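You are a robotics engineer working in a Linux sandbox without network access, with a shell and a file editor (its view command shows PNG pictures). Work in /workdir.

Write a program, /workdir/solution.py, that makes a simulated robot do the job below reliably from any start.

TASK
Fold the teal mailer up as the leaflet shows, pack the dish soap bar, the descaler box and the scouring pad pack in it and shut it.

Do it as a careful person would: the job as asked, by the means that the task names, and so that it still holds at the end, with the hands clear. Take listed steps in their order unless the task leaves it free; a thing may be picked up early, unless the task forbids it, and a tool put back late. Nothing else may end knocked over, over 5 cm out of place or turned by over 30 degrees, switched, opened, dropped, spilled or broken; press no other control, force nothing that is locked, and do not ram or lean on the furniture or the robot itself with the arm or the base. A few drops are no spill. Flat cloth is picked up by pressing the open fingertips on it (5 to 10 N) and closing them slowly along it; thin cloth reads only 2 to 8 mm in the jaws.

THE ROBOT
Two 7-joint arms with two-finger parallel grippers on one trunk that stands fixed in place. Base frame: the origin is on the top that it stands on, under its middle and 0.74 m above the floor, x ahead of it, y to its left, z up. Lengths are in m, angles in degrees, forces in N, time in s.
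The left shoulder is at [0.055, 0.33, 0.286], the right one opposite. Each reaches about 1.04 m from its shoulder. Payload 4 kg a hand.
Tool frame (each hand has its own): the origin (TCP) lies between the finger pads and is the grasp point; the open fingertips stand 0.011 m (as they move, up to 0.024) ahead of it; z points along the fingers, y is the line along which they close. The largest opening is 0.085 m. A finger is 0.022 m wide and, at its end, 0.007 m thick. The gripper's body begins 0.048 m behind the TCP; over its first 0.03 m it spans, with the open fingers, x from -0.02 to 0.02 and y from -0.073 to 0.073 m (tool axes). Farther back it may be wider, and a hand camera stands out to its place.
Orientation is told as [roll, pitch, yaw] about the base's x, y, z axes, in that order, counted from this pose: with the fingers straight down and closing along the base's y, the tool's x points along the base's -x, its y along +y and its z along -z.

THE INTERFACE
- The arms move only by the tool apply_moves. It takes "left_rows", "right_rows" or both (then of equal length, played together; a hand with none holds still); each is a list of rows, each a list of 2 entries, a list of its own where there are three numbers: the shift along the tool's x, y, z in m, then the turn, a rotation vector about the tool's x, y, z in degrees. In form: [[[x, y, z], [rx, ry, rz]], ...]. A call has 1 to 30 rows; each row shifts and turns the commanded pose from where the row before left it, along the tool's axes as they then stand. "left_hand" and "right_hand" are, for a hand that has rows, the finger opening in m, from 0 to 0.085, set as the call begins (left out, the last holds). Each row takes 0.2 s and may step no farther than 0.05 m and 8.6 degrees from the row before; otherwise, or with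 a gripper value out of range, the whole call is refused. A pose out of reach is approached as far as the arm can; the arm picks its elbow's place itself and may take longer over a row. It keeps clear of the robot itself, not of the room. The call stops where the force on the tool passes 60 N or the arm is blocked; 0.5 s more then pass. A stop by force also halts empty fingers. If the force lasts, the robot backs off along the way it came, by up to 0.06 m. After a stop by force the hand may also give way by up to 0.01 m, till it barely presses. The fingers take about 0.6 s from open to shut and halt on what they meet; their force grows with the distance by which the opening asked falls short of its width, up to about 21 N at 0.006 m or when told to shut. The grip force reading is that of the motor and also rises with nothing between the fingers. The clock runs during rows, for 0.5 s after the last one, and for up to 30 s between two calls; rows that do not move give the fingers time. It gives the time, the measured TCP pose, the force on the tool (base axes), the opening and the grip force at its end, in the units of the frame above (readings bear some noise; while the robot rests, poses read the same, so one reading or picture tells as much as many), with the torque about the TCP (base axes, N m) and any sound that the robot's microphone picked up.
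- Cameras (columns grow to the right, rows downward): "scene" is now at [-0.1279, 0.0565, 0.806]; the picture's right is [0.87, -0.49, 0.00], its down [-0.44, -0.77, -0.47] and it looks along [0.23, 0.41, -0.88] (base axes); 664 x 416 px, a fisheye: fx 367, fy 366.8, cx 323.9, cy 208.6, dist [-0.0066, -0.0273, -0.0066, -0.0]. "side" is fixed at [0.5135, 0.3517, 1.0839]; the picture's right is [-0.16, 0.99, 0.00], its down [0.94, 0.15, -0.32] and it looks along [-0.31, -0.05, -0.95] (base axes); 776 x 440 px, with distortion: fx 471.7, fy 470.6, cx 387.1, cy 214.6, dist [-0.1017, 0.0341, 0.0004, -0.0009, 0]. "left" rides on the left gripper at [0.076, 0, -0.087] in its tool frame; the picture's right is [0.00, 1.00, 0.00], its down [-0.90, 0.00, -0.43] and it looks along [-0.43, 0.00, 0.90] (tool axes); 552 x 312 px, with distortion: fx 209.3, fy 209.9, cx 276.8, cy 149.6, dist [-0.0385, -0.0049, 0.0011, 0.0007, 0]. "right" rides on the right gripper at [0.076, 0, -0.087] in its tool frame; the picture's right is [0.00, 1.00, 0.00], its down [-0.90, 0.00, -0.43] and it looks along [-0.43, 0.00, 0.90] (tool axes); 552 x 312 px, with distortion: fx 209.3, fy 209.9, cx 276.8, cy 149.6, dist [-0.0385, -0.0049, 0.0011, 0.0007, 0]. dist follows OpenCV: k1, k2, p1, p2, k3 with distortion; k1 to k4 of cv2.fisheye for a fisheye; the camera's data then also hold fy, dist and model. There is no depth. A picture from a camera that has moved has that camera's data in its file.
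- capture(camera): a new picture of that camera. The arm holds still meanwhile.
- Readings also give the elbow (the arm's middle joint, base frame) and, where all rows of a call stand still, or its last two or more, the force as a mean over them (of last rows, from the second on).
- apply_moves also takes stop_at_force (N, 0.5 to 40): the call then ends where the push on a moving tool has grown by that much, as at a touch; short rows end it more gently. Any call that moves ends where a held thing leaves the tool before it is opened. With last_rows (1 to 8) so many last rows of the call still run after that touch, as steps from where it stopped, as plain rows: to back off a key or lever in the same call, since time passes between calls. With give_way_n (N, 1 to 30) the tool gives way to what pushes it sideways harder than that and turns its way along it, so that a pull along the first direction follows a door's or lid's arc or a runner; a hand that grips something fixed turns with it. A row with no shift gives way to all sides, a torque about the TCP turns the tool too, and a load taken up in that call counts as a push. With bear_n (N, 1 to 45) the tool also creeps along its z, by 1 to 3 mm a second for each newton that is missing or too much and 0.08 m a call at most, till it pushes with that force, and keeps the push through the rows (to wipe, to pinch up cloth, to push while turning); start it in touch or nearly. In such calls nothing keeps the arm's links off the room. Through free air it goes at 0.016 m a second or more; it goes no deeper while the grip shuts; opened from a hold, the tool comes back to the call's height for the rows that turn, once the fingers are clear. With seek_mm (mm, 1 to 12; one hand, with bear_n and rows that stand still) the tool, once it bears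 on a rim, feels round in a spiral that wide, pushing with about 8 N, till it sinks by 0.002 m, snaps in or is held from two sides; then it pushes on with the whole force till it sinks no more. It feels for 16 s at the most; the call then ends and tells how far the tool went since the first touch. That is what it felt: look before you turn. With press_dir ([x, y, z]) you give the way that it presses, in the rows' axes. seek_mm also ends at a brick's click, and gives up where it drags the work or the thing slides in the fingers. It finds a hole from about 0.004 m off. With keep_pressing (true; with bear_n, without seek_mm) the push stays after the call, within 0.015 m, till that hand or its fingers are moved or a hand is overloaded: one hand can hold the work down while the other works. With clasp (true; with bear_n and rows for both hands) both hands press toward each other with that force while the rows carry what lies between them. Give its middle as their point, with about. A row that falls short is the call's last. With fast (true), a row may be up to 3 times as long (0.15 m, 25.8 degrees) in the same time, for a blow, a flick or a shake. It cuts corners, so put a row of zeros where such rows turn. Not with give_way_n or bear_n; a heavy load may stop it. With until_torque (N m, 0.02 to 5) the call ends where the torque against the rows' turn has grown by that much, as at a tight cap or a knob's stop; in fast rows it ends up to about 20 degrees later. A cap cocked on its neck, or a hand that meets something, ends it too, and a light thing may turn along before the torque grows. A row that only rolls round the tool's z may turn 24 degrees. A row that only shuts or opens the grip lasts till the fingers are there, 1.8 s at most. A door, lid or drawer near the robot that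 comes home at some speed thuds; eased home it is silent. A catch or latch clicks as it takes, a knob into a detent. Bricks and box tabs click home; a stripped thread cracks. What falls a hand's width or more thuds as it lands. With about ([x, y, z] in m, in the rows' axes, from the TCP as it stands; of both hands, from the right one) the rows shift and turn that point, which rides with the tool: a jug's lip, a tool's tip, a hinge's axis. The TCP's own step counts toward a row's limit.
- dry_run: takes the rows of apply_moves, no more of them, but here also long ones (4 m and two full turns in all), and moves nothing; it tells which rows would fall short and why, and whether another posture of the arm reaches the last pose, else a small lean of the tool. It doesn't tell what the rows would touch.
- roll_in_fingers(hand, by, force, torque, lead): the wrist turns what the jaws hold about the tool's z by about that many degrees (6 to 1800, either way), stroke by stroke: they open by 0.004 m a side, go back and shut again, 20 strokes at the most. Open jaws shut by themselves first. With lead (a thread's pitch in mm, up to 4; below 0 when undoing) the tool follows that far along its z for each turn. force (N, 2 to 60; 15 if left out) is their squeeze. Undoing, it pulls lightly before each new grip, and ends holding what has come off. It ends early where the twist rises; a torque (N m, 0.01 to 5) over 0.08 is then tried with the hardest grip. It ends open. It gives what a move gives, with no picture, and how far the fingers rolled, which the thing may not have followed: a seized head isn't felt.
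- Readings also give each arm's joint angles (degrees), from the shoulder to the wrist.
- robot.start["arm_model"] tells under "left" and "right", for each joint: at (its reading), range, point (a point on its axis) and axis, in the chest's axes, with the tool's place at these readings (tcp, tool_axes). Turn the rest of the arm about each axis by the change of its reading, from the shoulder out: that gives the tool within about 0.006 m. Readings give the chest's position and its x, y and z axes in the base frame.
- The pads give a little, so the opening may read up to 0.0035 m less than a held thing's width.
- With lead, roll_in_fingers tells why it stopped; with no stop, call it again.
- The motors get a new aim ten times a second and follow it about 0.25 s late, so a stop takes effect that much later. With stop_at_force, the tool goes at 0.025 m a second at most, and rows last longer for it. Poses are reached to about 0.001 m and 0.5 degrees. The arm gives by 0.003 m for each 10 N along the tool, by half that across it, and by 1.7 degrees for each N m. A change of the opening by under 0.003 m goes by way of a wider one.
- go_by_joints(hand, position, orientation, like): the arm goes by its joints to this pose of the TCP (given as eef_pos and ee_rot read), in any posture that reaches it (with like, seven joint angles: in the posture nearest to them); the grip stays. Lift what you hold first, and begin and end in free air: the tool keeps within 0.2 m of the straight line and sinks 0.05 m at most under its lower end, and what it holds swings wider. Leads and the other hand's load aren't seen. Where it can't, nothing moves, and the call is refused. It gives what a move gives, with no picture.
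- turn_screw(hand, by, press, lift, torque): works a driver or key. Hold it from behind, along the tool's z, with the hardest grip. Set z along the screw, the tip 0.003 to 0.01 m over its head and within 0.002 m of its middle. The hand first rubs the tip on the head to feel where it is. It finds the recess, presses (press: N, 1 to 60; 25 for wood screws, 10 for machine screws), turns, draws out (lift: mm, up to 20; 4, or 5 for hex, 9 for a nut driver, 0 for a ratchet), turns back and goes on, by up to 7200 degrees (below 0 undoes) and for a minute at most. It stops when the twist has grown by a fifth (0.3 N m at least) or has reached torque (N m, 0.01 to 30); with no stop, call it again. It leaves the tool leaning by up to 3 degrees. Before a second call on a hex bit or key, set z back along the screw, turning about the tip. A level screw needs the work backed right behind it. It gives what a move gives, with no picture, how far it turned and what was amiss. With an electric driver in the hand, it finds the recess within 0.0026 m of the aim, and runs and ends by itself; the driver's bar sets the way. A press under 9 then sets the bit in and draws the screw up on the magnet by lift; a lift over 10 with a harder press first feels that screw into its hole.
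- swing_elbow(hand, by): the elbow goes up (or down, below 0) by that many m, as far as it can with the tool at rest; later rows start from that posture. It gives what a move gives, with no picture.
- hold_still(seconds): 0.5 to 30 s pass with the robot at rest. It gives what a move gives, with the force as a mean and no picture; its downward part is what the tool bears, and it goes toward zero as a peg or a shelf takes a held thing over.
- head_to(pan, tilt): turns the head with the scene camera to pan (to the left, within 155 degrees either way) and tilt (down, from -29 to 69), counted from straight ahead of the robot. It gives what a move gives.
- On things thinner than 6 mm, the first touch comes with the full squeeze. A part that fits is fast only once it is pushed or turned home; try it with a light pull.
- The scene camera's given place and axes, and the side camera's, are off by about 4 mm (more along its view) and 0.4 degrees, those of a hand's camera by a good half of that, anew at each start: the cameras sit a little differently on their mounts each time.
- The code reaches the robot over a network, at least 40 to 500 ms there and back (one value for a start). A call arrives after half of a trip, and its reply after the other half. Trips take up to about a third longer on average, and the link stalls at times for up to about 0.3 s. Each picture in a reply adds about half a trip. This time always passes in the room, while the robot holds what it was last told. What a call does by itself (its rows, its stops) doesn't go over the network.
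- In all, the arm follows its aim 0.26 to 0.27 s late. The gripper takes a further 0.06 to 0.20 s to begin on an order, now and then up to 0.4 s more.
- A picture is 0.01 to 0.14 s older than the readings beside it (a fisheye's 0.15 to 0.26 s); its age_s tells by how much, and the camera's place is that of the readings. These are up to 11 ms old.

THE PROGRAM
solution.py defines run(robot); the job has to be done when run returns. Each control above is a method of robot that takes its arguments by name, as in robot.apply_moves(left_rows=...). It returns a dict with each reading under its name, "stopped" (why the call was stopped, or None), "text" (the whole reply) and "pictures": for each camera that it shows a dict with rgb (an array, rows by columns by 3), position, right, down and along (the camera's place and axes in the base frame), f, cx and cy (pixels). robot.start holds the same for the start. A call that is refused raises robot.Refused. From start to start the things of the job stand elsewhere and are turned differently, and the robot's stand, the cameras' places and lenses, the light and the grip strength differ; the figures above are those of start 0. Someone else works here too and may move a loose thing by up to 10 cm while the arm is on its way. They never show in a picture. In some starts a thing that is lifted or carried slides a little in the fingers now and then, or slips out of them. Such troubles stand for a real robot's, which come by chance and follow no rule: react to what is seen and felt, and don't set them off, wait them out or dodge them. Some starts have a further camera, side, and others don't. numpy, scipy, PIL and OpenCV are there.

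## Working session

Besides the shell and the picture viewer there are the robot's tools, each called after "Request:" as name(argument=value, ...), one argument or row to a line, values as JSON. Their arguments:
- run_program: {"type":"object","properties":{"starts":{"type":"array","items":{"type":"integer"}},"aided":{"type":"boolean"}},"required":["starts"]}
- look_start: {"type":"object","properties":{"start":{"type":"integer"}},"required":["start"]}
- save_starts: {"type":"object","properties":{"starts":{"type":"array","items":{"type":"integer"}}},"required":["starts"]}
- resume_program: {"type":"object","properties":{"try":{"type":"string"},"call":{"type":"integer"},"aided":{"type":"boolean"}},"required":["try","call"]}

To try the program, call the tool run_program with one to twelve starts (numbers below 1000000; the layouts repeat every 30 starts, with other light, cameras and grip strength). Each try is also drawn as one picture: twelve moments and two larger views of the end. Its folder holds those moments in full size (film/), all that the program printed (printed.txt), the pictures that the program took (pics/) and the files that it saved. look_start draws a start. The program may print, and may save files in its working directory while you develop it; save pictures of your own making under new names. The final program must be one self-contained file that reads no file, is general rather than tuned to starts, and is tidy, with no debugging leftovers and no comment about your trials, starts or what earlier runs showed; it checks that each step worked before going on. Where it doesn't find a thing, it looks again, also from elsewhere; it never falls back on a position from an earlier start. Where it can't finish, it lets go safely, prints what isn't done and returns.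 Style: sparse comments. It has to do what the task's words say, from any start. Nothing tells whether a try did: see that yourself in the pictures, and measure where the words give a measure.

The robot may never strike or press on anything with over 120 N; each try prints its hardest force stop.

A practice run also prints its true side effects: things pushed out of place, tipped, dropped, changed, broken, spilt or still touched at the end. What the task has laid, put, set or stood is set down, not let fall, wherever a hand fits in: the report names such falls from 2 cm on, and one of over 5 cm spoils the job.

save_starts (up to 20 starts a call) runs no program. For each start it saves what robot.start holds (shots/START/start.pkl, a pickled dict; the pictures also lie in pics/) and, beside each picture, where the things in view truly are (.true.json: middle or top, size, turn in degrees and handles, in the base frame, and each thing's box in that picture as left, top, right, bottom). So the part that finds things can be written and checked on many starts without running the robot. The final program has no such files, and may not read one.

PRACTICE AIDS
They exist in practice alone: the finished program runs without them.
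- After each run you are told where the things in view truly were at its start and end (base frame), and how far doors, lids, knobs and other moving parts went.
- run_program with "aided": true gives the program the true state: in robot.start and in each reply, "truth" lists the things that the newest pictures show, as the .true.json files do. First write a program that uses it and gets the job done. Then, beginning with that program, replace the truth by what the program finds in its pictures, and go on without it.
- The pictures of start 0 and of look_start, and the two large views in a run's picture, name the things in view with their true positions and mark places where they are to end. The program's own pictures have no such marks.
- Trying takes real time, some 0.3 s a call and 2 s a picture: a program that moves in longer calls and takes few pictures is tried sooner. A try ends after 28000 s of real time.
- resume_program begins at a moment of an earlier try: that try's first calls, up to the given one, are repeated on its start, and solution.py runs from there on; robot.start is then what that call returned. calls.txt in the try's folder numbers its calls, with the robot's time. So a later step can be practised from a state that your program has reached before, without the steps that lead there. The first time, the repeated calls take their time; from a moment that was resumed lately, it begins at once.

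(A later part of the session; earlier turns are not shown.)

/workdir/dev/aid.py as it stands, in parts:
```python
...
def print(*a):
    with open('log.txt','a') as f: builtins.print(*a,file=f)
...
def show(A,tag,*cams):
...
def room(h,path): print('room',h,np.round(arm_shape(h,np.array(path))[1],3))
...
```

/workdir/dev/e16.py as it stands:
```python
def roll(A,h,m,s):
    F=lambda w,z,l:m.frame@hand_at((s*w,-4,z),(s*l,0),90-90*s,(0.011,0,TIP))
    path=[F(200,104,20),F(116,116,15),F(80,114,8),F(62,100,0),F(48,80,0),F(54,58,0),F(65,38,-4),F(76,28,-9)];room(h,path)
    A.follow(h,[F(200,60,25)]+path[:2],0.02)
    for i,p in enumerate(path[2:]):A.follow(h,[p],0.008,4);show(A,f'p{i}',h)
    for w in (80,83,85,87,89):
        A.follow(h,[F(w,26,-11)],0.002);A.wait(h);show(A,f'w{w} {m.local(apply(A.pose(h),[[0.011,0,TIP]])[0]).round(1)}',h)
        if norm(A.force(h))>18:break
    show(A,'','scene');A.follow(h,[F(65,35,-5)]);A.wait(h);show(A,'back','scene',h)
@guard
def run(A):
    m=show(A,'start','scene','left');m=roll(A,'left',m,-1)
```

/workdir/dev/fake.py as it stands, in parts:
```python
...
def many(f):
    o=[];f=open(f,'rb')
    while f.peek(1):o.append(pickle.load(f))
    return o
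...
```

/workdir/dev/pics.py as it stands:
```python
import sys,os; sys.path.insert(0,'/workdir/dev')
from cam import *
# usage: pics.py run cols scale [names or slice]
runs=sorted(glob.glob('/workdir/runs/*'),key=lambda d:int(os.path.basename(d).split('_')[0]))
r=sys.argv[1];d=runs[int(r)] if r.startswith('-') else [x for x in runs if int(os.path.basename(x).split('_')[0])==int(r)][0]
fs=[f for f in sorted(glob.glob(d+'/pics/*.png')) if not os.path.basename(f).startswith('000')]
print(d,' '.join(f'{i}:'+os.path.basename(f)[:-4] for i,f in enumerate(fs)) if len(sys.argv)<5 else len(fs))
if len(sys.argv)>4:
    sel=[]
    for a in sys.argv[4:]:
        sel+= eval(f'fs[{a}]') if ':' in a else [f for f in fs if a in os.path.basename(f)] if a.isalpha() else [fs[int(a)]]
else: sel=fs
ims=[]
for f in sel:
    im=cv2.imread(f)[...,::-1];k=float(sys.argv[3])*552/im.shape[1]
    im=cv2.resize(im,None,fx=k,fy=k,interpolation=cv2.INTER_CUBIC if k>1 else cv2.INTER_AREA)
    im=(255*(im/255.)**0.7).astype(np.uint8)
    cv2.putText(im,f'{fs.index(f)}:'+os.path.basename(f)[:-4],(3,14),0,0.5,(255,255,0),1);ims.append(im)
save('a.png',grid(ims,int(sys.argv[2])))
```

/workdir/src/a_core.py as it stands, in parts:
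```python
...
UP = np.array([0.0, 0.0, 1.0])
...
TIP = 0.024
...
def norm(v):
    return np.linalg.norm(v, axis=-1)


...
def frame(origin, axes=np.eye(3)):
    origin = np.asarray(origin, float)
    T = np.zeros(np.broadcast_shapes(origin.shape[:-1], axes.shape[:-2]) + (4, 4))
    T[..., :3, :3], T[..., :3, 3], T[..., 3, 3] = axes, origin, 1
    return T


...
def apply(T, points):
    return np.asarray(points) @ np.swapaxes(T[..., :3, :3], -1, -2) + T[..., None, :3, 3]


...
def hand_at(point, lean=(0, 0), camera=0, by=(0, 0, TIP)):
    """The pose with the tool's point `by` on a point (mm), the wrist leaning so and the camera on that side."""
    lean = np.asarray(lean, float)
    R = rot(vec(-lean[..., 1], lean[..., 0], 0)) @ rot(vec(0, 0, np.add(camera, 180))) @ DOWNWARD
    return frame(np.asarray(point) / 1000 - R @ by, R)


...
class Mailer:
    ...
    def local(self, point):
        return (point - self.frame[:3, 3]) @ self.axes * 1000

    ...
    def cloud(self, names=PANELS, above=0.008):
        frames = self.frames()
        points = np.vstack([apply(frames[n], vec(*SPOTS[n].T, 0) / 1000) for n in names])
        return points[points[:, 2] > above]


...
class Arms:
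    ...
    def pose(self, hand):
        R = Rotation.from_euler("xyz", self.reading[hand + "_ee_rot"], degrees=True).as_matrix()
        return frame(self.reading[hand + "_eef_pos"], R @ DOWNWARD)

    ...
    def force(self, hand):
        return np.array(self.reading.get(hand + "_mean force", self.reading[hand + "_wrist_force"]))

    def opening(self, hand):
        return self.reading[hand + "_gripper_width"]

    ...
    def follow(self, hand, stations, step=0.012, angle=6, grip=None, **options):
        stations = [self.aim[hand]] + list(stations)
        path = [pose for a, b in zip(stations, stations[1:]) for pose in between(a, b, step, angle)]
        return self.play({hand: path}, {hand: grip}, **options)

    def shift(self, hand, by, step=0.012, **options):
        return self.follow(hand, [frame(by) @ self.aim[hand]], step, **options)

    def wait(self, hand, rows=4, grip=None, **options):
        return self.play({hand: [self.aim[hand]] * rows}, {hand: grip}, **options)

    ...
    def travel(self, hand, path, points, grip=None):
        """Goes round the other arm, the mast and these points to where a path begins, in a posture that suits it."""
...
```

Request:
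resume_program(
  try="029_start20",
  call=181,
  aided=true,
)

```text
start 20: the program ran to its end; ended at 524 s after 35 calls; force stops 0; side effects: sink parcel is still touched; sink parcel left inner is still touched; picture: runs/031_start20/film.png
truly, at the start (base frame, m): teal mailer middle [0.253, -0.019, 0.002], turned 93.0 degrees; dish soap bar middle [0.254, 0.475, 0.009], turned 57.0 degrees; teal mailer inside top [0.249, -0.02, 0.003], turned 93.0 degrees; descaler box middle [-0.003, 0.202, 0.008], turned 38.0 degrees; scouring pad pack middle [0.221, 0.384, 0.008], turned -179.0 degrees; teal mailer front wall middle [0.342, -0.015, 0.002], turned to -0.0 degrees (shut 90.0, open 0.0); teal mailer right front ear middle [0.335, 0.098, 0.002], turned to -0.0 degrees (shut 90.0, open 0.0); teal mailer left front ear middle [0.346, -0.128, 0.002], turned to -0.0 degrees (shut 90.0, open 0.0); teal mailer right outer wall middle [0.247, 0.11, 0.002], turned to -0.0 degrees (shut 90.0, open 0.0); teal mailer right wall top middle [0.245, 0.15, 0.002], turned to 0.0 degrees (shut 90.0, open 0.0); teal mailer left outer wall middle [0.26, -0.149, 0.002], turned to -0.0 degrees (shut 90.0, open 0.0); teal mailer back wall middle [0.164, -0.024, 0.002], turned to -0.0 degrees (shut 90.0, open 0.0); teal mailer right inner wall middle [0.243, 0.189, 0.002], turned to 0.0 degrees (shut 90.0, open 0.0); teal mailer right back ear middle [0.16, 0.089, 0.002], turned to 0.0 degrees (shut 90.0, open 0.0); teal mailer left wall top middle [0.262, -0.189, 0.002], turned to 0.0 degrees (shut 90.0, open 0.0); teal mailer left back ear middle [0.171, -0.137, 0.002], turned to 0.0 degrees (shut 90.0, open 0.0)
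truly, at the end (base frame, m): teal mailer middle [0.32, -0.044, 0.002], turned -90.0 degrees; dish soap bar middle [0.254, 0.475, 0.009], turned 57.0 degrees; teal mailer inside top [0.324, -0.044, 0.003], turned -90.0 degrees; descaler box middle [-0.003, 0.202, 0.008], turned 38.0 degrees; scouring pad pack middle [0.221, 0.384, 0.008], turned -179.0 degrees; teal mailer left inner wall middle [0.32, 0.029, 0.048], turned to 107.6 degrees (shut 90.0, open 0.0); teal mailer left wall top middle [0.32, 0.048, 0.077], turned to 45.2 degrees (shut 90.0, open 0.0); teal mailer left outer wall middle [0.32, 0.05, 0.038], turned to 88.9 degrees (shut 90.0, open 0.0); teal mailer left front ear middle [0.279, 0.046, 0.042], turned to 89.0 degrees (shut 90.0, open 0.0); teal mailer right outer wall middle [0.321, -0.174, 0.002], turned to 0.1 degrees (shut 90.0, open 0.0); teal mailer left back ear middle [0.365, 0.046, 0.043], turned to 89.0 degrees (shut 90.0, open 0.0); teal mailer right front ear middle [0.255, -0.157, 0.034], turned to -5.4 degrees (shut 90.0, open 0.0); teal mailer right back ear middle [0.388, -0.157, 0.033], turned to -1.1 degrees (shut 90.0, open 0.0); teal mailer front wall middle [0.256, -0.044, 0.036], turned to 71.6 degrees (shut 90.0, open 0.0); teal mailer back wall middle [0.388, -0.044, 0.035], turned to 66.2 degrees (shut 90.0, open 0.0); teal mailer right wall top middle [0.321, -0.214, 0.002], turned to 0.4 degrees (shut 90.0, open 0.0)
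truly, parts that move: teal mailer front wall turns from 90 (shut) to 0 (open) degrees: -0 at the start, -0 to 74.2 on the way, 71.6 at the end; teal mailer right front ear turns from 90 (shut) to 0 (open) degrees: -0 at the start, -5.4 to -0 on the way, -5.4 at the end; teal mailer left front ear turns from 90 (shut) to 0 (open) degrees: -0 at the start, -0 to 90 on the way, 89 at the end; teal mailer right outer wall turns from 90 (shut) to 0 (open) degrees: -0 at the start, -0 to 0.1 on the way, 0.1 at the end; teal mailer right wall top turns from 90 (shut) to 0 (open) degrees: 0 at the start, 0 to 0.4 on the way, 0.4 at the end; teal mailer left outer wall turns from 90 (shut) to 0 (open) degrees: -0 at the start, -0 to 90.4 on the way, 88.9 at the end; teal mailer back wall turns from 90 (shut) to 0 (open) degrees: -0 at the start, -0 to 67.1 on the way, 66.2 at the end; teal mailer right inner wall turns from 90 (shut) to 0 (open) degrees: 0 at the start, 0 to 0 on the way, 0 at the end
```

```bash
cd /workdir && dev/log | grep -v '^.\['; python3 dev/pics.py -1 2 1.2 -4:
```

```text
/workdir/runs/031_start20 216 524.3 s capture
start #2 t496 L0.8,-0.1,0.3 R3.7,-2.6,36.2 M320,-45,-90 fr=74 ba=67 fe+=-5 fe-=73 be-=69 s-=47 t-=-4 i-=30
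room left [0.048 0.101 0.074 0.047 0.044 0.045 0.037 0.028]
p0 #5 t501 L-0.9,0.1,0.0 R1.7,-2.6,35.1 M320,-45,-90 fr=74 ba=66 fe+=-5 fe-=90 s-=90 t-=1 i-=45
p1 #7 t503 L-1.1,1.6,-0.6 R3.8,-2.2,35.3 M320,-45,-90 fr=74 ba=66 fe+=-5 fe-=90 be-=90 s-=90 t-=12 i-=58
p2 #9 t504 L-0.9,-0.1,0.6 R3.1,-2.5,34.5 M320,-45,-90 fr=74 li=17 fe+=-5 fe-=90 be-=90 s-=90 t-=15 i-=76
p3 #11 t506 L0.4,-0.2,2.0 R2.6,-2.4,35.8 M320,-45,-90 fr=74 ba=66 fe+=-5 fe-=89 be-=89 s-=89 t-=15 i-=108
p4 #13 t507 L2.3,0.2,1.6 R2.7,-2.5,34.7 M320,-45,-90 fr=73 ba=66 fe+=-5 fe-=90 be-=90 s-=90 t-=18 i-=130
p5 #15 t508 L4.0,-0.8,4.1 R3.0,-2.4,35.3 M320,-45,-90 fr=73 ba=66 fe+=-5 fe-=90 be-=90 s-=90 t-=38 i-=125
w80 [-77.9  -1.8  27.2] #18 t511 L4.7,0.4,3.5 R2.5,-2.4,35.0 M320,-45,-90 fr=73 ba=66 fe+=-5 fe-=90 be-=90 s-=90 t-=47 i-=122
w83 [-80.4  -1.9  26.4] #21 t514 L5.5,1.3,0.5 R2.4,-2.5,35.1 M320,-45,-90 fr=73 ba=66 fe+=-5 fe-=90 be-=90 s-=90 t-=50 i-=122
w85 [-82.8  -2.   26.1] #24 t516 L5.3,0.8,0.1 R2.4,-2.5,34.7 M320,-44,-90 fr=72 ba=66 fe+=-5 fe-=90 be-=90 s-=90 t-=53 i-=122
w87 [-84.6  -2.1  26.1] #27 t518 L4.6,0.7,0.2 R1.9,-2.3,35.1 M320,-44,-90 fr=72 ba=66 fe+=-5 fe-=90 be-=90 s-=90 t-=56 i-=122
w89 [-86.5  -2.1  25.7] #30 t521 L5.3,1.0,-0.1 R1.8,-2.1,34.9 M320,-44,-90 fr=72 ba=66 fe+=-5 fe-=90 be-=90 s-=90 t-=58 i-=121
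 #31 t521 L5.3,1.0,-0.1 R1.8,-2.1,34.9 M320,-44,-90 fr=72 ba=66 fe+=-5 fe-=90 be-=90 s-=90 t-=58 i-=121
back #35 t524 L0.8,0.4,0.4 R1.6,-2.2,34.8 M320,-44,-90 fr=72 ba=66 fe+=-5 fe-=89 be-=89 s-=89 t-=45 i-=108
/workdir/runs/031_start20 17
```

```bash
cd /workdir && python3 dev/pics.py -1 2 1.2 -4:-2; cp v/a.png v/b.png; cat > dev/e17.py <<'E'
def roll(A,h,m,s):
    F=lambda w,z,l:m.frame@hand_at((s*w,-4,z),(s*l,0),90-90*s,(0.011,0,TIP))
    tip=lambda:m.local(apply(A.pose(h),[[0.011,0,TIP]])[0]).round(1)
    for w in (91,93,95,97):
        A.follow(h,[F(w,26,-11)],0.002);A.wait(h);show(A,f'w{w} {tip()}',h)
        if norm(A.force(h))>15:break
    for z in(22,18,14,10):
        A.follow(h,[F(w,z,-11)],0.002);A.wait(h);show(A,f'z{z} {tip()}',h)
        if norm(A.force(h))>30:break
    A.follow(h,[F(60,35,-5),F(10,60,0),F(10,120,0)]);A.wait(h);show(A,'back','scene',h)
@guard
def run(A):
    m=show(A,'start','scene','left');m=roll(A,'left',m,-1)
E
dev/mk e17
```

```text
/workdir/runs/031_start20 17
```

Request:
resume_program(
  try="031_start20",
  call=211,
  aided=true,
)

```text
start 20: the program ran to its end; ended at 548 s after 30 calls; force stops 0; side effects: sink parcel is still touched; picture: runs/032_start20/film.png
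truly, at the start (base frame, m): teal mailer middle [0.253, -0.019, 0.002], turned 93.0 degrees; dish soap bar middle [0.254, 0.475, 0.009], turned 57.0 degrees; teal mailer inside top [0.249, -0.02, 0.003], turned 93.0 degrees; descaler box middle [-0.003, 0.202, 0.008], turned 38.0 degrees; scouring pad pack middle [0.221, 0.384, 0.008], turned -179.0 degrees; teal mailer front wall middle [0.342, -0.015, 0.002], turned to -0.0 degrees (shut 90.0, open 0.0); teal mailer right front ear middle [0.335, 0.098, 0.002], turned to -0.0 degrees (shut 90.0, open 0.0); teal mailer left front ear middle [0.346, -0.128, 0.002], turned to -0.0 degrees (shut 90.0, open 0.0); teal mailer right outer wall middle [0.247, 0.11, 0.002], turned to -0.0 degrees (shut 90.0, open 0.0); teal mailer right wall top middle [0.245, 0.15, 0.002], turned to 0.0 degrees (shut 90.0, open 0.0); teal mailer left outer wall middle [0.26, -0.149, 0.002], turned to -0.0 degrees (shut 90.0, open 0.0); teal mailer back wall middle [0.164, -0.024, 0.002], turned to -0.0 degrees (shut 90.0, open 0.0); teal mailer right inner wall middle [0.243, 0.189, 0.002], turned to 0.0 degrees (shut 90.0, open 0.0); teal mailer right back ear middle [0.16, 0.089, 0.002], turned to 0.0 degrees (shut 90.0, open 0.0); teal mailer left wall top middle [0.262, -0.189, 0.002], turned to 0.0 degrees (shut 90.0, open 0.0); teal mailer left back ear middle [0.171, -0.137, 0.002], turned to 0.0 degrees (shut 90.0, open 0.0)
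truly, at the end (base frame, m): teal mailer middle [0.32, -0.04, 0.002], turned -89.0 degrees; dish soap bar middle [0.254, 0.475, 0.009], turned 57.0 degrees; teal mailer inside top [0.324, -0.04, 0.003], turned -89.0 degrees; descaler box middle [-0.003, 0.202, 0.008], turned 38.0 degrees; scouring pad pack middle [0.221, 0.384, 0.008], turned -179.0 degrees; teal mailer right outer wall middle [0.322, -0.17, 0.002], turned to 0.3 degrees (shut 90.0, open 0.0); teal mailer right front ear middle [0.255, -0.154, 0.034], turned to -5.4 degrees (shut 90.0, open 0.0); teal mailer right back ear middle [0.388, -0.152, 0.033], turned to -1.1 degrees (shut 90.0, open 0.0); teal mailer right wall top middle [0.322, -0.21, 0.002], turned to 0.4 degrees (shut 90.0, open 0.0); teal mailer lid middle [0.408, -0.039, 0.119], turned to 16.9 degrees (shut 90.0, open 0.0); teal mailer front wall middle [0.255, -0.041, 0.036], turned to 70.6 degrees (shut 90.0, open 0.0); teal mailer back wall middle [0.387, -0.039, 0.035], turned to 66.2 degrees (shut 90.0, open 0.0); teal mailer tuck flap middle [0.426, -0.038, 0.2], turned to -14.6 degrees (shut 90.0, open 0.0); teal mailer left inner wall middle [0.318, 0.066, 0.079], turned to 71.0 degrees (shut 90.0, open 0.0); teal mailer right lid wing middle [0.409, -0.148, 0.118], turned to 0.8 degrees (shut 90.0, open 0.0); teal mailer right inner wall middle [0.323, -0.249, 0.002], turned to -0.1 degrees (shut 90.0, open 0.0)
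truly, parts that move: teal mailer front wall turns from 90 (shut) to 0 (open) degrees: -0 at the start, -0 to 74.2 on the way, 70.6 at the end; teal mailer right front ear turns from 90 (shut) to 0 (open) degrees: -0 at the start, -5.4 to -0 on the way, -5.4 at the end; teal mailer left front ear turns from 90 (shut) to 0 (open) degrees: -0 at the start, -0 to 90 on the way, 89.5 at the end; teal mailer right outer wall turns from 90 (shut) to 0 (open) degrees: -0 at the start, -0 to 0.3 on the way, 0.3 at the end; teal mailer right wall top turns from 90 (shut) to 0 (open) degrees: 0 at the start, 0 to 0.4 on the way, 0.4 at the end; teal mailer left outer wall turns from 90 (shut) to 0 (open) degrees: -0 at the start, -0 to 90.4 on the way, 90 at the end; teal mailer back wall turns from 90 (shut) to 0 (open) degrees: -0 at the start, -0 to 67.1 on the way, 66.2 at the end; teal mailer right inner wall turns from 90 (shut) to 0 (open) degrees: 0 at the start, -0.1 to 0 on the way, -0.1 at the end
```

```bash
cd /workdir && dev/log | grep -v '^.\['; python3 dev/pics.py -1 2 1.2 -4:
```

```text
/workdir/runs/032_start20 241 548.0 s capture
start #2 t521 L4.6,1.3,-0.3 R2.3,-2.3,34.7 M320,-44,-90 fr=72 ba=66 fe+=-5 fe-=90 be-=90 s-=90 t-=58 i-=121
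w91 [-87.1  -4.1  25.8] #5 t524 L12.3,1.2,-0.0 R0.0,-2.3,34.7 M319,-43,-89 fr=72 ba=66 fe+=-5 fe-=90 be-=90 s-=90 t-=59 i-=121
w93 [-87.7  -4.1  26.1] #8 t527 L13.4,0.7,-0.3 R-1.2,-2.4,34.5 M320,-42,-89 fr=71 ba=66 fe+=-5 fe-=90 be-=90 s-=90 t-=59 i-=121
w95 [-88.7  -4.2  25.9] #11 t530 L14.8,0.7,-0.1 R-3.1,-2.4,34.0 M320,-41,-89 fr=71 ba=66 fe+=-5 fe-=90 be-=90 s-=90 t-=59 i-=121
w97 [-89.3  -4.2  26.3] #14 t532 L15.5,0.6,0.2 R-4.1,-2.5,33.9 M319,-41,-89 fr=71 ba=66 fe+=-5 fe-=90 be-=90 s-=90 t-=59 i-=121
z22 [-89.6  -4.3  25.9] #17 t535 L15.9,-0.0,1.8 R-4.5,-2.2,33.5 M320,-40,-89 fr=71 ba=66 fe+=-5 fe-=90 be-=90 s-=90 t-=60 i-=120
z18 [-89.8  -3.9  23.8] #20 t538 L15.2,-0.8,7.1 R-4.8,-2.4,33.4 M320,-40,-89 fr=71 ba=66 fe+=-5 fe-=90 be-=90 s-=90 t-=62 i-=118
z14 [-89.9  -3.7  19.2] #23 t540 L14.6,-0.6,6.8 R-4.8,-2.5,33.3 M320,-40,-89 fr=71 ba=66 fe+=-5 fe-=90 be-=90 s-=90 t-=63 i-=117
z10 [-89.9  -3.1  14.7] #26 t543 L13.0,0.8,6.2 R-4.8,-2.6,33.4 M320,-40,-89 fr=71 ba=66 fe+=-5 fe-=90 be-=90 s-=90 t-=63 i-=117
back #30 t548 L0.1,0.0,-0.1 R-4.8,-2.2,33.3 M320,-40,-89 fr=71 ba=66 li=17 tu=-15 fe+=-5 i-=71
/workdir/runs/032_start20 13
```

View /workdir/v/a.png

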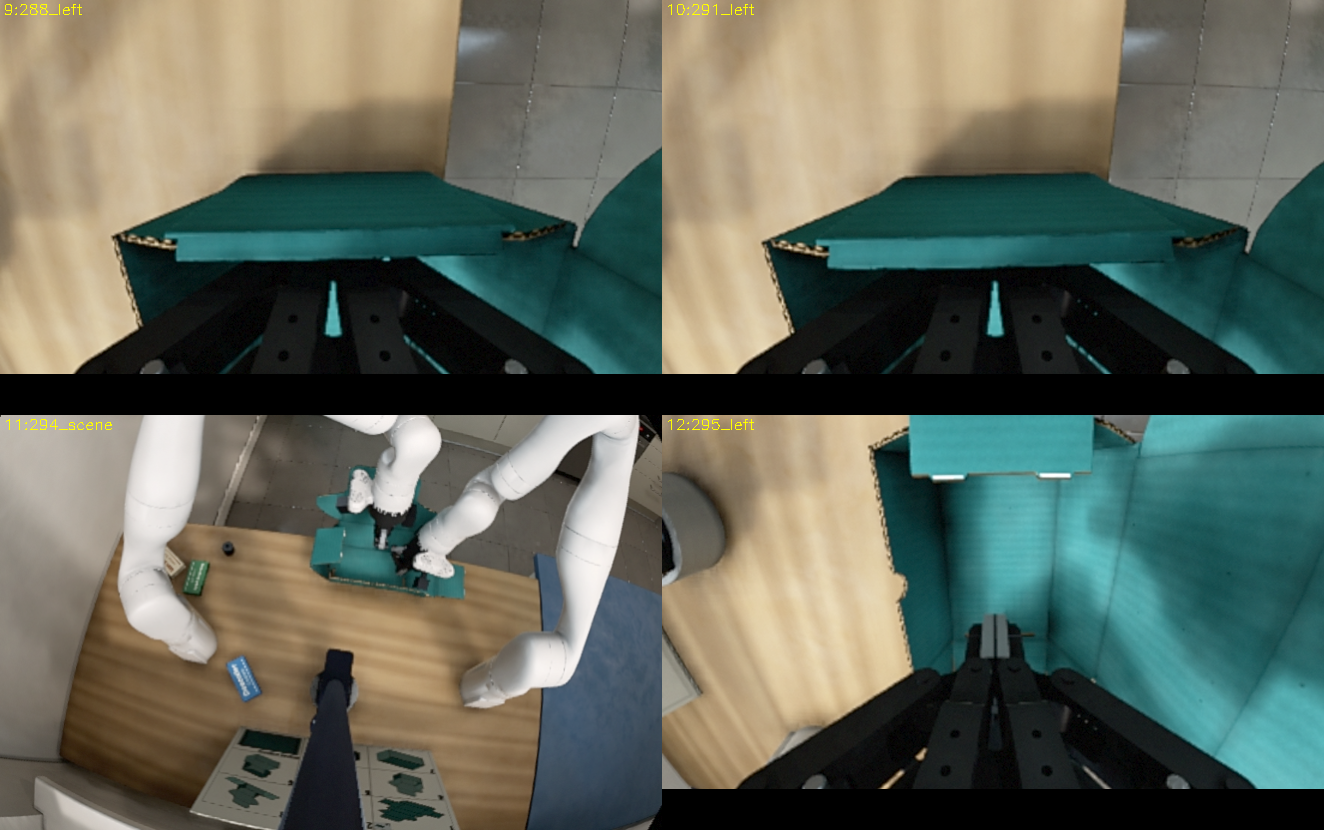

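```bash
cd /workdir
cat > dev/e18.py <<'E'
def roll(A,h,m,s):
    g=0.05
    O=lambda w,z,l,g=g:m.frame@hand_at((s*w,0,z),(s*l,0),270,(0,-s*g/2,0.021))
    path=[O(175,56,38),O(140,56,38),O(97,56,30),O(97,50,10),O(115,36,0)];room(h,path)
    A.travel(h,path,m.cloud(),g)
    for i,p in enumerate(path[1:]):A.follow(h,[p],0.008,4);show(A,f'p{i}',h)
    A.wait(h,6,0);show(A,f'shut {A.opening(h)}',h)
    for z in (33,30,27,24,20,16,12,9):
        A.follow(h,[O(115,z,0)],0.002);A.wait(h);show(A,f'z{z} {A.opening(h)} {A.pose(h)[2,3]-0.021:.4f}',h)
        if A.force(h)[2]>28:break
    A.wait(h,5,0.025);show(A,'open','scene',h)
@guard
def run(A):
    A.shift('left',[0,0.08,0.04]);m=show(A,'start','scene','left');m=roll(A,'left',m,-1)
E
dev/mk e18; python3 dev/fake.py 32 end
```

```text
room left [0.008 0.013 0.045 0.048 0.01 ]
0.3 s
```

Request:
resume_program(
  try="032_start20",
  call=241,
  aided=true,
)

```text
start 20: the program ran to its end; ended at 599 s after 44 calls; force stops 0; side effects: sink parcel is still touched; sink parcel left inner is still touched; picture: runs/033_start20/film.png
truly, at the start (base frame, m): teal mailer middle [0.253, -0.019, 0.002], turned 93.0 degrees; dish soap bar middle [0.254, 0.475, 0.009], turned 57.0 degrees; teal mailer inside top [0.249, -0.02, 0.003], turned 93.0 degrees; descaler box middle [-0.003, 0.202, 0.008], turned 38.0 degrees; scouring pad pack middle [0.221, 0.384, 0.008], turned -179.0 degrees; teal mailer front wall middle [0.342, -0.015, 0.002], turned to -0.0 degrees (shut 90.0, open 0.0); teal mailer right front ear middle [0.335, 0.098, 0.002], turned to -0.0 degrees (shut 90.0, open 0.0); teal mailer left front ear middle [0.346, -0.128, 0.002], turned to -0.0 degrees (shut 90.0, open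 0.0); teal mailer right outer wall middle [0.247, 0.11, 0.002], turned to -0.0 degrees (shut 90.0, open 0.0); teal mailer right wall top middle [0.245, 0.15, 0.002], turned to 0.0 degrees (shut 90.0, open 0.0); teal mailer left outer wall middle [0.26, -0.149, 0.002], turned to -0.0 degrees (shut 90.0, open 0.0); teal mailer back wall middle [0.164, -0.024, 0.002], turned to -0.0 degrees (shut 90.0, open 0.0); teal mailer right inner wall middle [0.243, 0.189, 0.002], turned to 0.0 degrees (shut 90.0, open 0.0); teal mailer right back ear middle [0.16, 0.089, 0.002], turned to 0.0 degrees (shut 90.0, open 0.0); teal mailer left wall top middle [0.262, -0.189, 0.002], turned to 0.0 degrees (shut 90.0, open 0.0); teal mailer left back ear middle [0.171, -0.137, 0.002], turned to 0.0 degrees (shut 90.0, open 0.0)
truly, at the end (base frame, m): teal mailer middle [0.32, -0.041, 0.002], turned -89.0 degrees; dish soap bar middle [0.254, 0.475, 0.009], turned 57.0 degrees; teal mailer inside top [0.324, -0.041, 0.003], turned -89.0 degrees; descaler box middle [-0.003, 0.202, 0.008], turned 38.0 degrees; scouring pad pack middle [0.221, 0.384, 0.008], turned -179.0 degrees; teal mailer left outer wall middle [0.319, 0.052, 0.038], turned to 89.8 degrees (shut 90.0, open 0.0); teal mailer left inner wall middle [0.319, 0.041, 0.043], turned to 113.2 degrees (shut 90.0, open 0.0); teal mailer left wall top middle [0.319, 0.049, 0.076], turned to 58.4 degrees (shut 90.0, open 0.0); teal mailer left front ear middle [0.277, 0.048, 0.042], turned to 89.4 degrees (shut 90.0, open 0.0); teal mailer left back ear middle [0.365, 0.05, 0.043], turned to 89.4 degrees (shut 90.0, open 0.0); teal mailer right outer wall middle [0.322, -0.171, 0.002], turned to 0.3 degrees (shut 90.0,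 open 0.0); teal mailer right front ear middle [0.256, -0.155, 0.034], turned to -5.4 degrees (shut 90.0, open 0.0); teal mailer right back ear middle [0.389, -0.153, 0.033], turned to -1.0 degrees (shut 90.0, open 0.0); teal mailer right wall top middle [0.323, -0.211, 0.002], turned to 0.4 degrees (shut 90.0, open 0.0); teal mailer front wall middle [0.256, -0.042, 0.036], turned to 70.2 degrees (shut 90.0, open 0.0); teal mailer back wall middle [0.388, -0.04, 0.035], turned to 65.6 degrees (shut 90.0, open 0.0)
truly, parts that move: teal mailer front wall turns from 90 (shut) to 0 (open) degrees: -0 at the start, -0 to 71.7 on the way, 70.2 at the end; teal mailer right front ear turns from 90 (shut) to 0 (open) degrees: -0 at the start, -5.4 to -0 on the way, -5.4 at the end; teal mailer left front ear turns from 90 (shut) to 0 (open) degrees: -0 at the start, -0 to 89.9 on the way, 89.4 at the end; teal mailer right outer wall turns from 90 (shut) to 0 (open) degrees: -0 at the start, -0 to 0.3 on the way, 0.3 at the end; teal mailer right wall top turns from 90 (shut) to 0 (open) degrees: 0 at the start, 0 to 0.4 on the way, 0.4 at the end; teal mailer left outer wall turns from 90 (shut) to 0 (open) degrees: -0 at the start, -0 to 90.3 on the way, 89.8 at the end; teal mailer back wall turns from 90 (shut) to 0 (open) degrees: -0 at the start, -0 to 66.2 on the way, 65.6 at the end; teal mailer right inner wall turns from 90 (shut) to 0 (open) degrees: 0 at the start, -0.1 to 0 on the way, -0.1 at the end
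```

```bash
cd /workdir && dev/log | grep -v '^.\['; python3 dev/pics.py -1 2 1.2 -4:
```

```text
/workdir/runs/033_start20 285 599.3 s capture
start #3 t550 L-1.3,0.4,0.7 R-4.4,-2.0,33.1 M320,-40,-89 fr=71 ba=66 tu=-15 fe+=-5 i-=71
room left [0.008 0.013 0.045 0.048 0.01 ]
p0 #9 t568 L-0.4,-0.5,0.3 R-3.7,-1.4,33.9 M320,-40,-89 fr=71 fe+=-5 fe-=73 be-=69 s-=51 t-=36 i-=71
p1 #11 t570 L-1.2,0.6,-0.4 R-4.1,-1.9,33.8 M320,-41,-89 fr=70 fe+=-5 fe-=88 be-=88 s-=86 t-=35 i-=70
p2 #13 t572 L-0.6,0.4,1.0 R-2.9,-2.6,32.7 M320,-41,-89 fr=70 fe+=-5 fe-=88 be-=88 s-=86 t-=39 i-=80
p3 #15 t573 L0.6,-0.3,0.1 R-3.1,-1.5,32.9 M320,-41,-89 fr=70 ba=66 fe+=-5 fe-=89 be-=89 s-=89 t-=42 i-=110
shut 0.0092 #17 t575 L1.4,-0.5,-0.1 R-3.6,-1.6,33.4 M320,-41,-89 fr=70 ba=66 fe+=-5 fe-=90 be-=90 s-=90 t-=59 i-=120
z33 0.0092 0.0355 #20 t578 L-0.1,-3.1,7.2 R-3.5,-1.7,33.4 M320,-41,-89 fr=70 ba=66 fe+=-5 fe-=90 be-=90 s-=90 t-=60 i-=120
z30 0.0092 0.0354 #23 t581 L0.3,-3.6,11.6 R-3.3,-1.4,33.2 M320,-41,-89 fr=70 ba=66 fe+=-5 fe-=90 be-=90 s-=90 t-=60 i-=119
z27 0.0092 0.0353 #26 t583 L-1.4,-5.0,21.4 R-3.6,-1.5,33.1 M320,-41,-89 fr=70 ba=66 fe+=-5 fe-=90 be-=90 s-=90 t-=61 i-=118
z24 0.0092 0.0335 #29 t586 L-2.4,-4.5,22.0 R-3.4,-1.5,33.3 M320,-41,-89 fr=70 ba=66 fe+=-5 fe-=90 be-=90 s-=90 t-=62 i-=118
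z20 0.0092 0.0289 #32 t589 L-2.3,-2.6,22.3 R-2.8,-1.4,33.2 M320,-41,-89 fr=70 ba=66 fe+=-5 fe-=90 be-=90 s-=90 t-=63 i-=117
z16 0.0092 0.0253 #35 t591 L-2.6,-2.2,22.4 R-3.0,-1.1,33.1 M320,-41,-89 fr=70 ba=66 fe+=-5 fe-=90 be-=90 s-=90 t-=64 i-=116
z12 0.0092 0.0207 #38 t594 L-2.2,-2.3,22.4 R-2.8,-1.2,33.3 M320,-41,-89 fr=70 ba=66 fe+=-5 fe-=90 be-=90 s-=90 t-=65 i-=115
z9 0.0092 0.0188 #41 t597 L-3.1,-0.7,22.4 R-2.9,-1.3,33.2 M320,-41,-89 fr=70 ba=66 fe+=-5 fe-=90 be-=90 s-=90 t-=66 i-=114
open #44 t599 L0.8,0.1,0.0 R-2.9,-1.2,33.5 M320,-41,-89 fr=70 ba=66 fe+=-5 fe-=89 be-=89 s-=90 t-=58 i-=113
/workdir/runs/033_start20 18
```

```bash
cd /workdir && cat > dev/e19.py <<'E'
@guard
def run(A):
    h='left';m=show(A,'start','scene','left')
    for i in range(9):
        A.shift(h,-UP*(0.003 if i else 0.012),0.002);A.wait(h);show(A,f'{A.opening(h)} {A.pose(h)[2,3]-0.024:.4f}',h)
        if A.force(h)[2]>44:break
    A.wait(h,10);show(A,'dwell',h)
    A.wait(h,5,0.025);show(A,'open','scene',h)
E
dev/mk e19
```

```text
(no output)
```

Request:
resume_program(
  try="033_start20",
  call=282,
  aided=true,
)

```text
start 20: the program ran to its end; ended at 614 s after 19 calls; force stops 0; side effects: sink parcel is still touched; sink parcel left roll is still touched; picture: runs/034_start20/film.png
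truly, at the start (base frame, m): teal mailer middle [0.253, -0.019, 0.002], turned 93.0 degrees; dish soap bar middle [0.254, 0.475, 0.009], turned 57.0 degrees; teal mailer inside top [0.249, -0.02, 0.003], turned 93.0 degrees; descaler box middle [-0.003, 0.202, 0.008], turned 38.0 degrees; scouring pad pack middle [0.221, 0.384, 0.008], turned -179.0 degrees; teal mailer front wall middle [0.342, -0.015, 0.002], turned to -0.0 degrees (shut 90.0, open 0.0); teal mailer right front ear middle [0.335, 0.098, 0.002], turned to -0.0 degrees (shut 90.0, open 0.0); teal mailer left front ear middle [0.346, -0.128, 0.002], turned to -0.0 degrees (shut 90.0, open 0.0); teal mailer right outer wall middle [0.247, 0.11, 0.002], turned to -0.0 degrees (shut 90.0, open 0.0); teal mailer right wall top middle [0.245, 0.15, 0.002], turned to 0.0 degrees (shut 90.0, open 0.0); teal mailer left outer wall middle [0.26, -0.149, 0.002], turned to -0.0 degrees (shut 90.0, open 0.0); teal mailer back wall middle [0.164, -0.024, 0.002], turned to -0.0 degrees (shut 90.0, open 0.0); teal mailer right inner wall middle [0.243, 0.189, 0.002], turned to 0.0 degrees (shut 90.0, open 0.0); teal mailer right back ear middle [0.16, 0.089, 0.002], turned to 0.0 degrees (shut 90.0, open 0.0); teal mailer left wall top middle [0.262, -0.189, 0.002], turned to 0.0 degrees (shut 90.0, open 0.0); teal mailer left back ear middle [0.171, -0.137, 0.002], turned to 0.0 degrees (shut 90.0, open 0.0)
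truly, at the end (base frame, m): teal mailer middle [0.321, -0.041, 0.002], turned -89.0 degrees; dish soap bar middle [0.254, 0.475, 0.009], turned 57.0 degrees; teal mailer inside top [0.325, -0.041, 0.003], turned -89.0 degrees; descaler box middle [-0.003, 0.202, 0.008], turned 38.0 degrees; scouring pad pack middle [0.221, 0.384, 0.008], turned -179.0 degrees; teal mailer left outer wall middle [0.319, 0.052, 0.038], turned to 89.5 degrees (shut 90.0, open 0.0); teal mailer left inner wall middle [0.319, 0.045, 0.04], turned to 104.4 degrees (shut 90.0, open 0.0); teal mailer left back ear middle [0.365, 0.049, 0.043], turned to 89.2 degrees (shut 90.0, open 0.0); teal mailer left wall top middle [0.319, 0.049, 0.075], turned to 74.9 degrees (shut 90.0, open 0.0); teal mailer left front ear middle [0.276, 0.048, 0.043], turned to 89.2 degrees (shut 90.0, open 0.0); teal mailer right outer wall middle [0.322, -0.171, 0.002], turned to 0.4 degrees (shut 90.0, open 0.0); teal mailer right front ear middle [0.255, -0.155, 0.033], turned to -5.4 degrees (shut 90.0, open 0.0); teal mailer right back ear middle [0.389, -0.154, 0.033], turned to -1.0 degrees (shut 90.0, open 0.0); teal mailer right wall top middle [0.323, -0.211, 0.002], turned to 0.3 degrees (shut 90.0, open 0.0); teal mailer front wall middle [0.255, -0.042, 0.035], turned to 68.4 degrees (shut 90.0, open 0.0); teal mailer back wall middle [0.388, -0.041, 0.035], turned to 65.6 degrees (shut 90.0, open 0.0)
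truly, parts that move: teal mailer front wall turns from 90 (shut) to 0 (open) degrees: -0 at the start, -0 to 70.6 on the way, 68.4 at the end; teal mailer right front ear turns from 90 (shut) to 0 (open) degrees: -0 at the start, -5.4 to -0 on the way, -5.4 at the end; teal mailer left front ear turns from 90 (shut) to 0 (open) degrees: -0 at the start, -0 to 89.9 on the way, 89.2 at the end; teal mailer right outer wall turns from 90 (shut) to 0 (open) degrees: -0 at the start, -0 to 0.4 on the way, 0.4 at the end; teal mailer right wall top turns from 90 (shut) to 0 (open) degrees: 0 at the start, 0 to 0.4 on the way, 0.3 at the end; teal mailer left outer wall turns from 90 (shut) to 0 (open) degrees: -0 at the start, -0 to 90.3 on the way, 89.5 at the end; teal mailer back wall turns from 90 (shut) to 0 (open) degrees: -0 at the start, -0 to 66.2 on the way, 65.6 at the end; teal mailer right inner wall turns from 90 (shut) to 0 (open) degrees: 0 at the start, -0.1 to 0 on the way, -0.1 at the end
```

```bash
cd /workdir && dev/log | grep -v '^.\['; python3 dev/pics.py -1 2 1.2 -4:
```

```text
/workdir/runs/034_start20 301 614.0 s capture
start #2 t597 L-3.2,0.1,22.3 R-2.2,-1.2,33.0 M320,-41,-89 fr=70 ba=66 fe+=-5 fe-=90 be-=90 s-=90 t-=66 i-=114
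0.0092 0.0054 #5 t600 L-3.9,-1.9,29.1 R-2.8,-1.0,33.2 M320,-41,-89 fr=70 ba=66 fe+=-5 fe-=90 be-=90 s-=90 t-=67 i-=113
0.0092 0.0047 #8 t603 L-4.6,-3.0,32.9 R-2.4,-1.0,33.0 M320,-41,-89 fr=70 ba=66 fe+=-5 fe-=89 be-=90 s-=90 t-=69 i-=112
0.0092 0.0045 #11 t606 L-5.0,-3.1,37.1 R-2.4,-0.8,33.3 M320,-41,-89 fr=69 ba=66 fe+=-5 fe-=89 be-=89 s-=90 t-=71 i-=109
0.0092 0.0038 #14 t608 L-5.5,-3.9,45.6 R-2.1,-0.9,33.0 M320,-41,-89 fr=69 ba=66 fe+=-5 fe-=89 be-=89 s-=89 t-=78 i-=102
dwell #16 t611 L-5.0,-3.5,44.9 R-2.0,-1.0,33.1 M321,-41,-89 fr=69 ba=66 fe+=-5 fe-=89 be-=89 s-=89 t-=80 i-=100
open #19 t614 L-0.6,-0.4,2.1 R-2.0,-0.7,33.4 M321,-41,-89 fr=68 ba=66 fe+=-5 fe-=89 be-=89 s-=90 t-=75 i-=104
/workdir/runs/034_start20 10
```

```bash
cd /workdir && python3 - <<'E'
import sys;sys.path.insert(0,'/workdir/dev')
from fake import *
R=many('/workdir/runs/034_start20/readings.pkl');print(R[-2]['text'][-500:]);print({k for r in R for k in r})
E
cat > dev/e20.py <<'E'
@guard
def run(A):
    h='left';m=show(A,'start','scene','left')
    for z in (0.003,0.01,0.1):
        A.shift(h,UP*z,0.01);A.wait(h);show(A,f'{z}',h)
    A.wait(h,25);show(A,'dwell','scene',h,'right')
E
dev/mk e20
```

```text
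5, -0.1]
right_wrist_force: [-0.8, 2.0, 32.4]
right_mean force: [-1.03, 2.02, 33.14]
right_still pressing with: 35
right_torque: [0.18, 0.1, -0.07]
right_gripper_width: 0.0
right_grip_force: 11.2
right_joint angles: [7.2, 37.5, -25.4, 135.7, 38.9, 2.3, 114.3]
right_elbow: [0.3134, -0.3061, 0.6198]
left joints allow a turn about the tool's z of: [210.0, -190.0]
chest position: [-0.0001, 0.0, 0.2858]
chest axes: [[1.0, 0.0, 0.0008], [0.0, 1.0, 0.0], [-0.0008, 0.0, 1.0]]
head pan, tilt: [9.6, 71.1]
{'right_eef_pos', 'left_ee_rot', 'stopped', 'right_mean force', 'left_wrist_force', 'chest position', 'left_grip_force', 'right_elbow', 'left_joint angles', 'time_s', 'right_ee_rot', 'left_gripper_width', 'right_gripper_width', 'chest axes', 'text', 'left_eef_pos', 'left_elbow', 'head pan, tilt', 'right_joint angles', "left joints allow a turn about the tool's z of", 'right_still pressing with', 'left_mean force', 'left_torque', 'right_torque', 'right_wrist_force', 'right_grip_force'}
```

Request:
resume_program(
  try="034_start20",
  call=301,
  aided=true,
)

```text
start 20: the program ran to its end; ended at 622 s after 9 calls; force stops 0; side effects: sink parcel is still touched; picture: runs/035_start20/film.png
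truly, at the start (base frame, m): teal mailer middle [0.253, -0.019, 0.002], turned 93.0 degrees; dish soap bar middle [0.254, 0.475, 0.009], turned 57.0 degrees; teal mailer inside top [0.249, -0.02, 0.003], turned 93.0 degrees; descaler box middle [-0.003, 0.202, 0.008], turned 38.0 degrees; scouring pad pack middle [0.221, 0.384, 0.008], turned -179.0 degrees; teal mailer front wall middle [0.342, -0.015, 0.002], turned to -0.0 degrees (shut 90.0, open 0.0); teal mailer right front ear middle [0.335, 0.098, 0.002], turned to -0.0 degrees (shut 90.0, open 0.0); teal mailer left front ear middle [0.346, -0.128, 0.002], turned to -0.0 degrees (shut 90.0, open 0.0); teal mailer right outer wall middle [0.247, 0.11, 0.002], turned to -0.0 degrees (shut 90.0, open 0.0); teal mailer right wall top middle [0.245, 0.15, 0.002], turned to 0.0 degrees (shut 90.0, open 0.0); teal mailer left outer wall middle [0.26, -0.149, 0.002], turned to -0.0 degrees (shut 90.0, open 0.0); teal mailer back wall middle [0.164, -0.024, 0.002], turned to -0.0 degrees (shut 90.0, open 0.0); teal mailer right inner wall middle [0.243, 0.189, 0.002], turned to 0.0 degrees (shut 90.0, open 0.0); teal mailer right back ear middle [0.16, 0.089, 0.002], turned to 0.0 degrees (shut 90.0, open 0.0); teal mailer left wall top middle [0.262, -0.189, 0.002], turned to 0.0 degrees (shut 90.0, open 0.0); teal mailer left back ear middle [0.171, -0.137, 0.002], turned to 0.0 degrees (shut 90.0, open 0.0)
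truly, at the end (base frame, m): teal mailer middle [0.321, -0.042, 0.002], turned -89.0 degrees; dish soap bar middle [0.254, 0.475, 0.009], turned 57.0 degrees; teal mailer inside top [0.325, -0.041, 0.003], turned -89.0 degrees; descaler box middle [-0.003, 0.202, 0.008], turned 38.0 degrees; scouring pad pack middle [0.221, 0.384, 0.008], turned -179.0 degrees; teal mailer left wall top middle [0.319, 0.049, 0.075], turned to 80.3 degrees (shut 90.0, open 0.0); teal mailer right outer wall middle [0.322, -0.172, 0.002], turned to 0.4 degrees (shut 90.0, open 0.0); teal mailer right front ear middle [0.254, -0.156, 0.033], turned to -5.3 degrees (shut 90.0, open 0.0); teal mailer right back ear middle [0.39, -0.154, 0.033], turned to -1.0 degrees (shut 90.0, open 0.0); teal mailer left inner wall middle [0.319, 0.045, 0.04], turned to 99.1 degrees (shut 90.0, open 0.0); teal mailer left outer wall middle [0.319, 0.052, 0.038], turned to 89.3 degrees (shut 90.0, open 0.0); teal mailer left front ear middle [0.275, 0.048, 0.043], turned to 89.2 degrees (shut 90.0, open 0.0); teal mailer left back ear middle [0.365, 0.049, 0.043], turned to 89.2 degrees (shut 90.0, open 0.0); teal mailer left lid wing middle [0.408, 0.069, 0.118], turned to 0.1 degrees (shut 90.0, open 0.0); teal mailer right wall top middle [0.323, -0.211, 0.002], turned to 0.3 degrees (shut 90.0, open 0.0); teal mailer front wall middle [0.254, -0.042, 0.035], turned to 67.9 degrees (shut 90.0, open 0.0)
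truly, parts that move: teal mailer front wall turns from 90 (shut) to 0 (open) degrees: -0 at the start, -0 to 70.2 on the way, 67.9 at the end; teal mailer right front ear turns from 90 (shut) to 0 (open) degrees: -0 at the start, -5.4 to -0 on the way, -5.3 at the end; teal mailer left front ear turns from 90 (shut) to 0 (open) degrees: -0 at the start, -0 to 90.3 on the way, 89.2 at the end; teal mailer right outer wall turns from 90 (shut) to 0 (open) degrees: -0 at the start, -0 to 0.4 on the way, 0.4 at the end; teal mailer right wall top turns from 90 (shut) to 0 (open) degrees: 0 at the start, 0 to 0.4 on the way, 0.3 at the end; teal mailer left outer wall turns from 90 (shut) to 0 (open) degrees: -0 at the start, -0 to 90 on the way, 89.3 at the end; teal mailer back wall turns from 90 (shut) to 0 (open) degrees: -0 at the start, -0 to 65.6 on the way, 65.6 at the end; teal mailer right inner wall turns from 90 (shut) to 0 (open) degrees: 0 at the start, 0 to 0 on the way, 0 at the end
```

```bash
cd /workdir && dev/log | grep -v '^.\['; python3 dev/pics.py -1 2 1.2 1 -3:
```

```text
/workdir/runs/035_start20 310 622.2 s apply_moves
start #2 t614 L-1.0,0.6,2.2 R-1.4,-0.9,33.2 M321,-41,-89 fr=68 ba=66 fe+=-5 fe-=89 be-=89 s-=90 t-=75 i-=104
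   >> heard: click, click
0.003 #5 t617 L-2.7,-0.9,35.3 R-2.1,-0.6,33.2 M321,-41,-89 fr=68 ba=66 fe+=-5 fe-=90 be-=89 s-=90 t-=80 i-=99
0.01 #8 t619 L-0.1,1.3,14.1 R-1.8,-0.7,33.2 M321,-42,-89 fr=68 ba=66 fe+=-5 fe-=89 be-=89 s-=89 t-=80 i-=99
Trouble('the left arm fell short of its aim') [('run', 452), ('shift', 321), ('follow', 318), ('play', 310)]
/workdir/runs/035_start20 5
```

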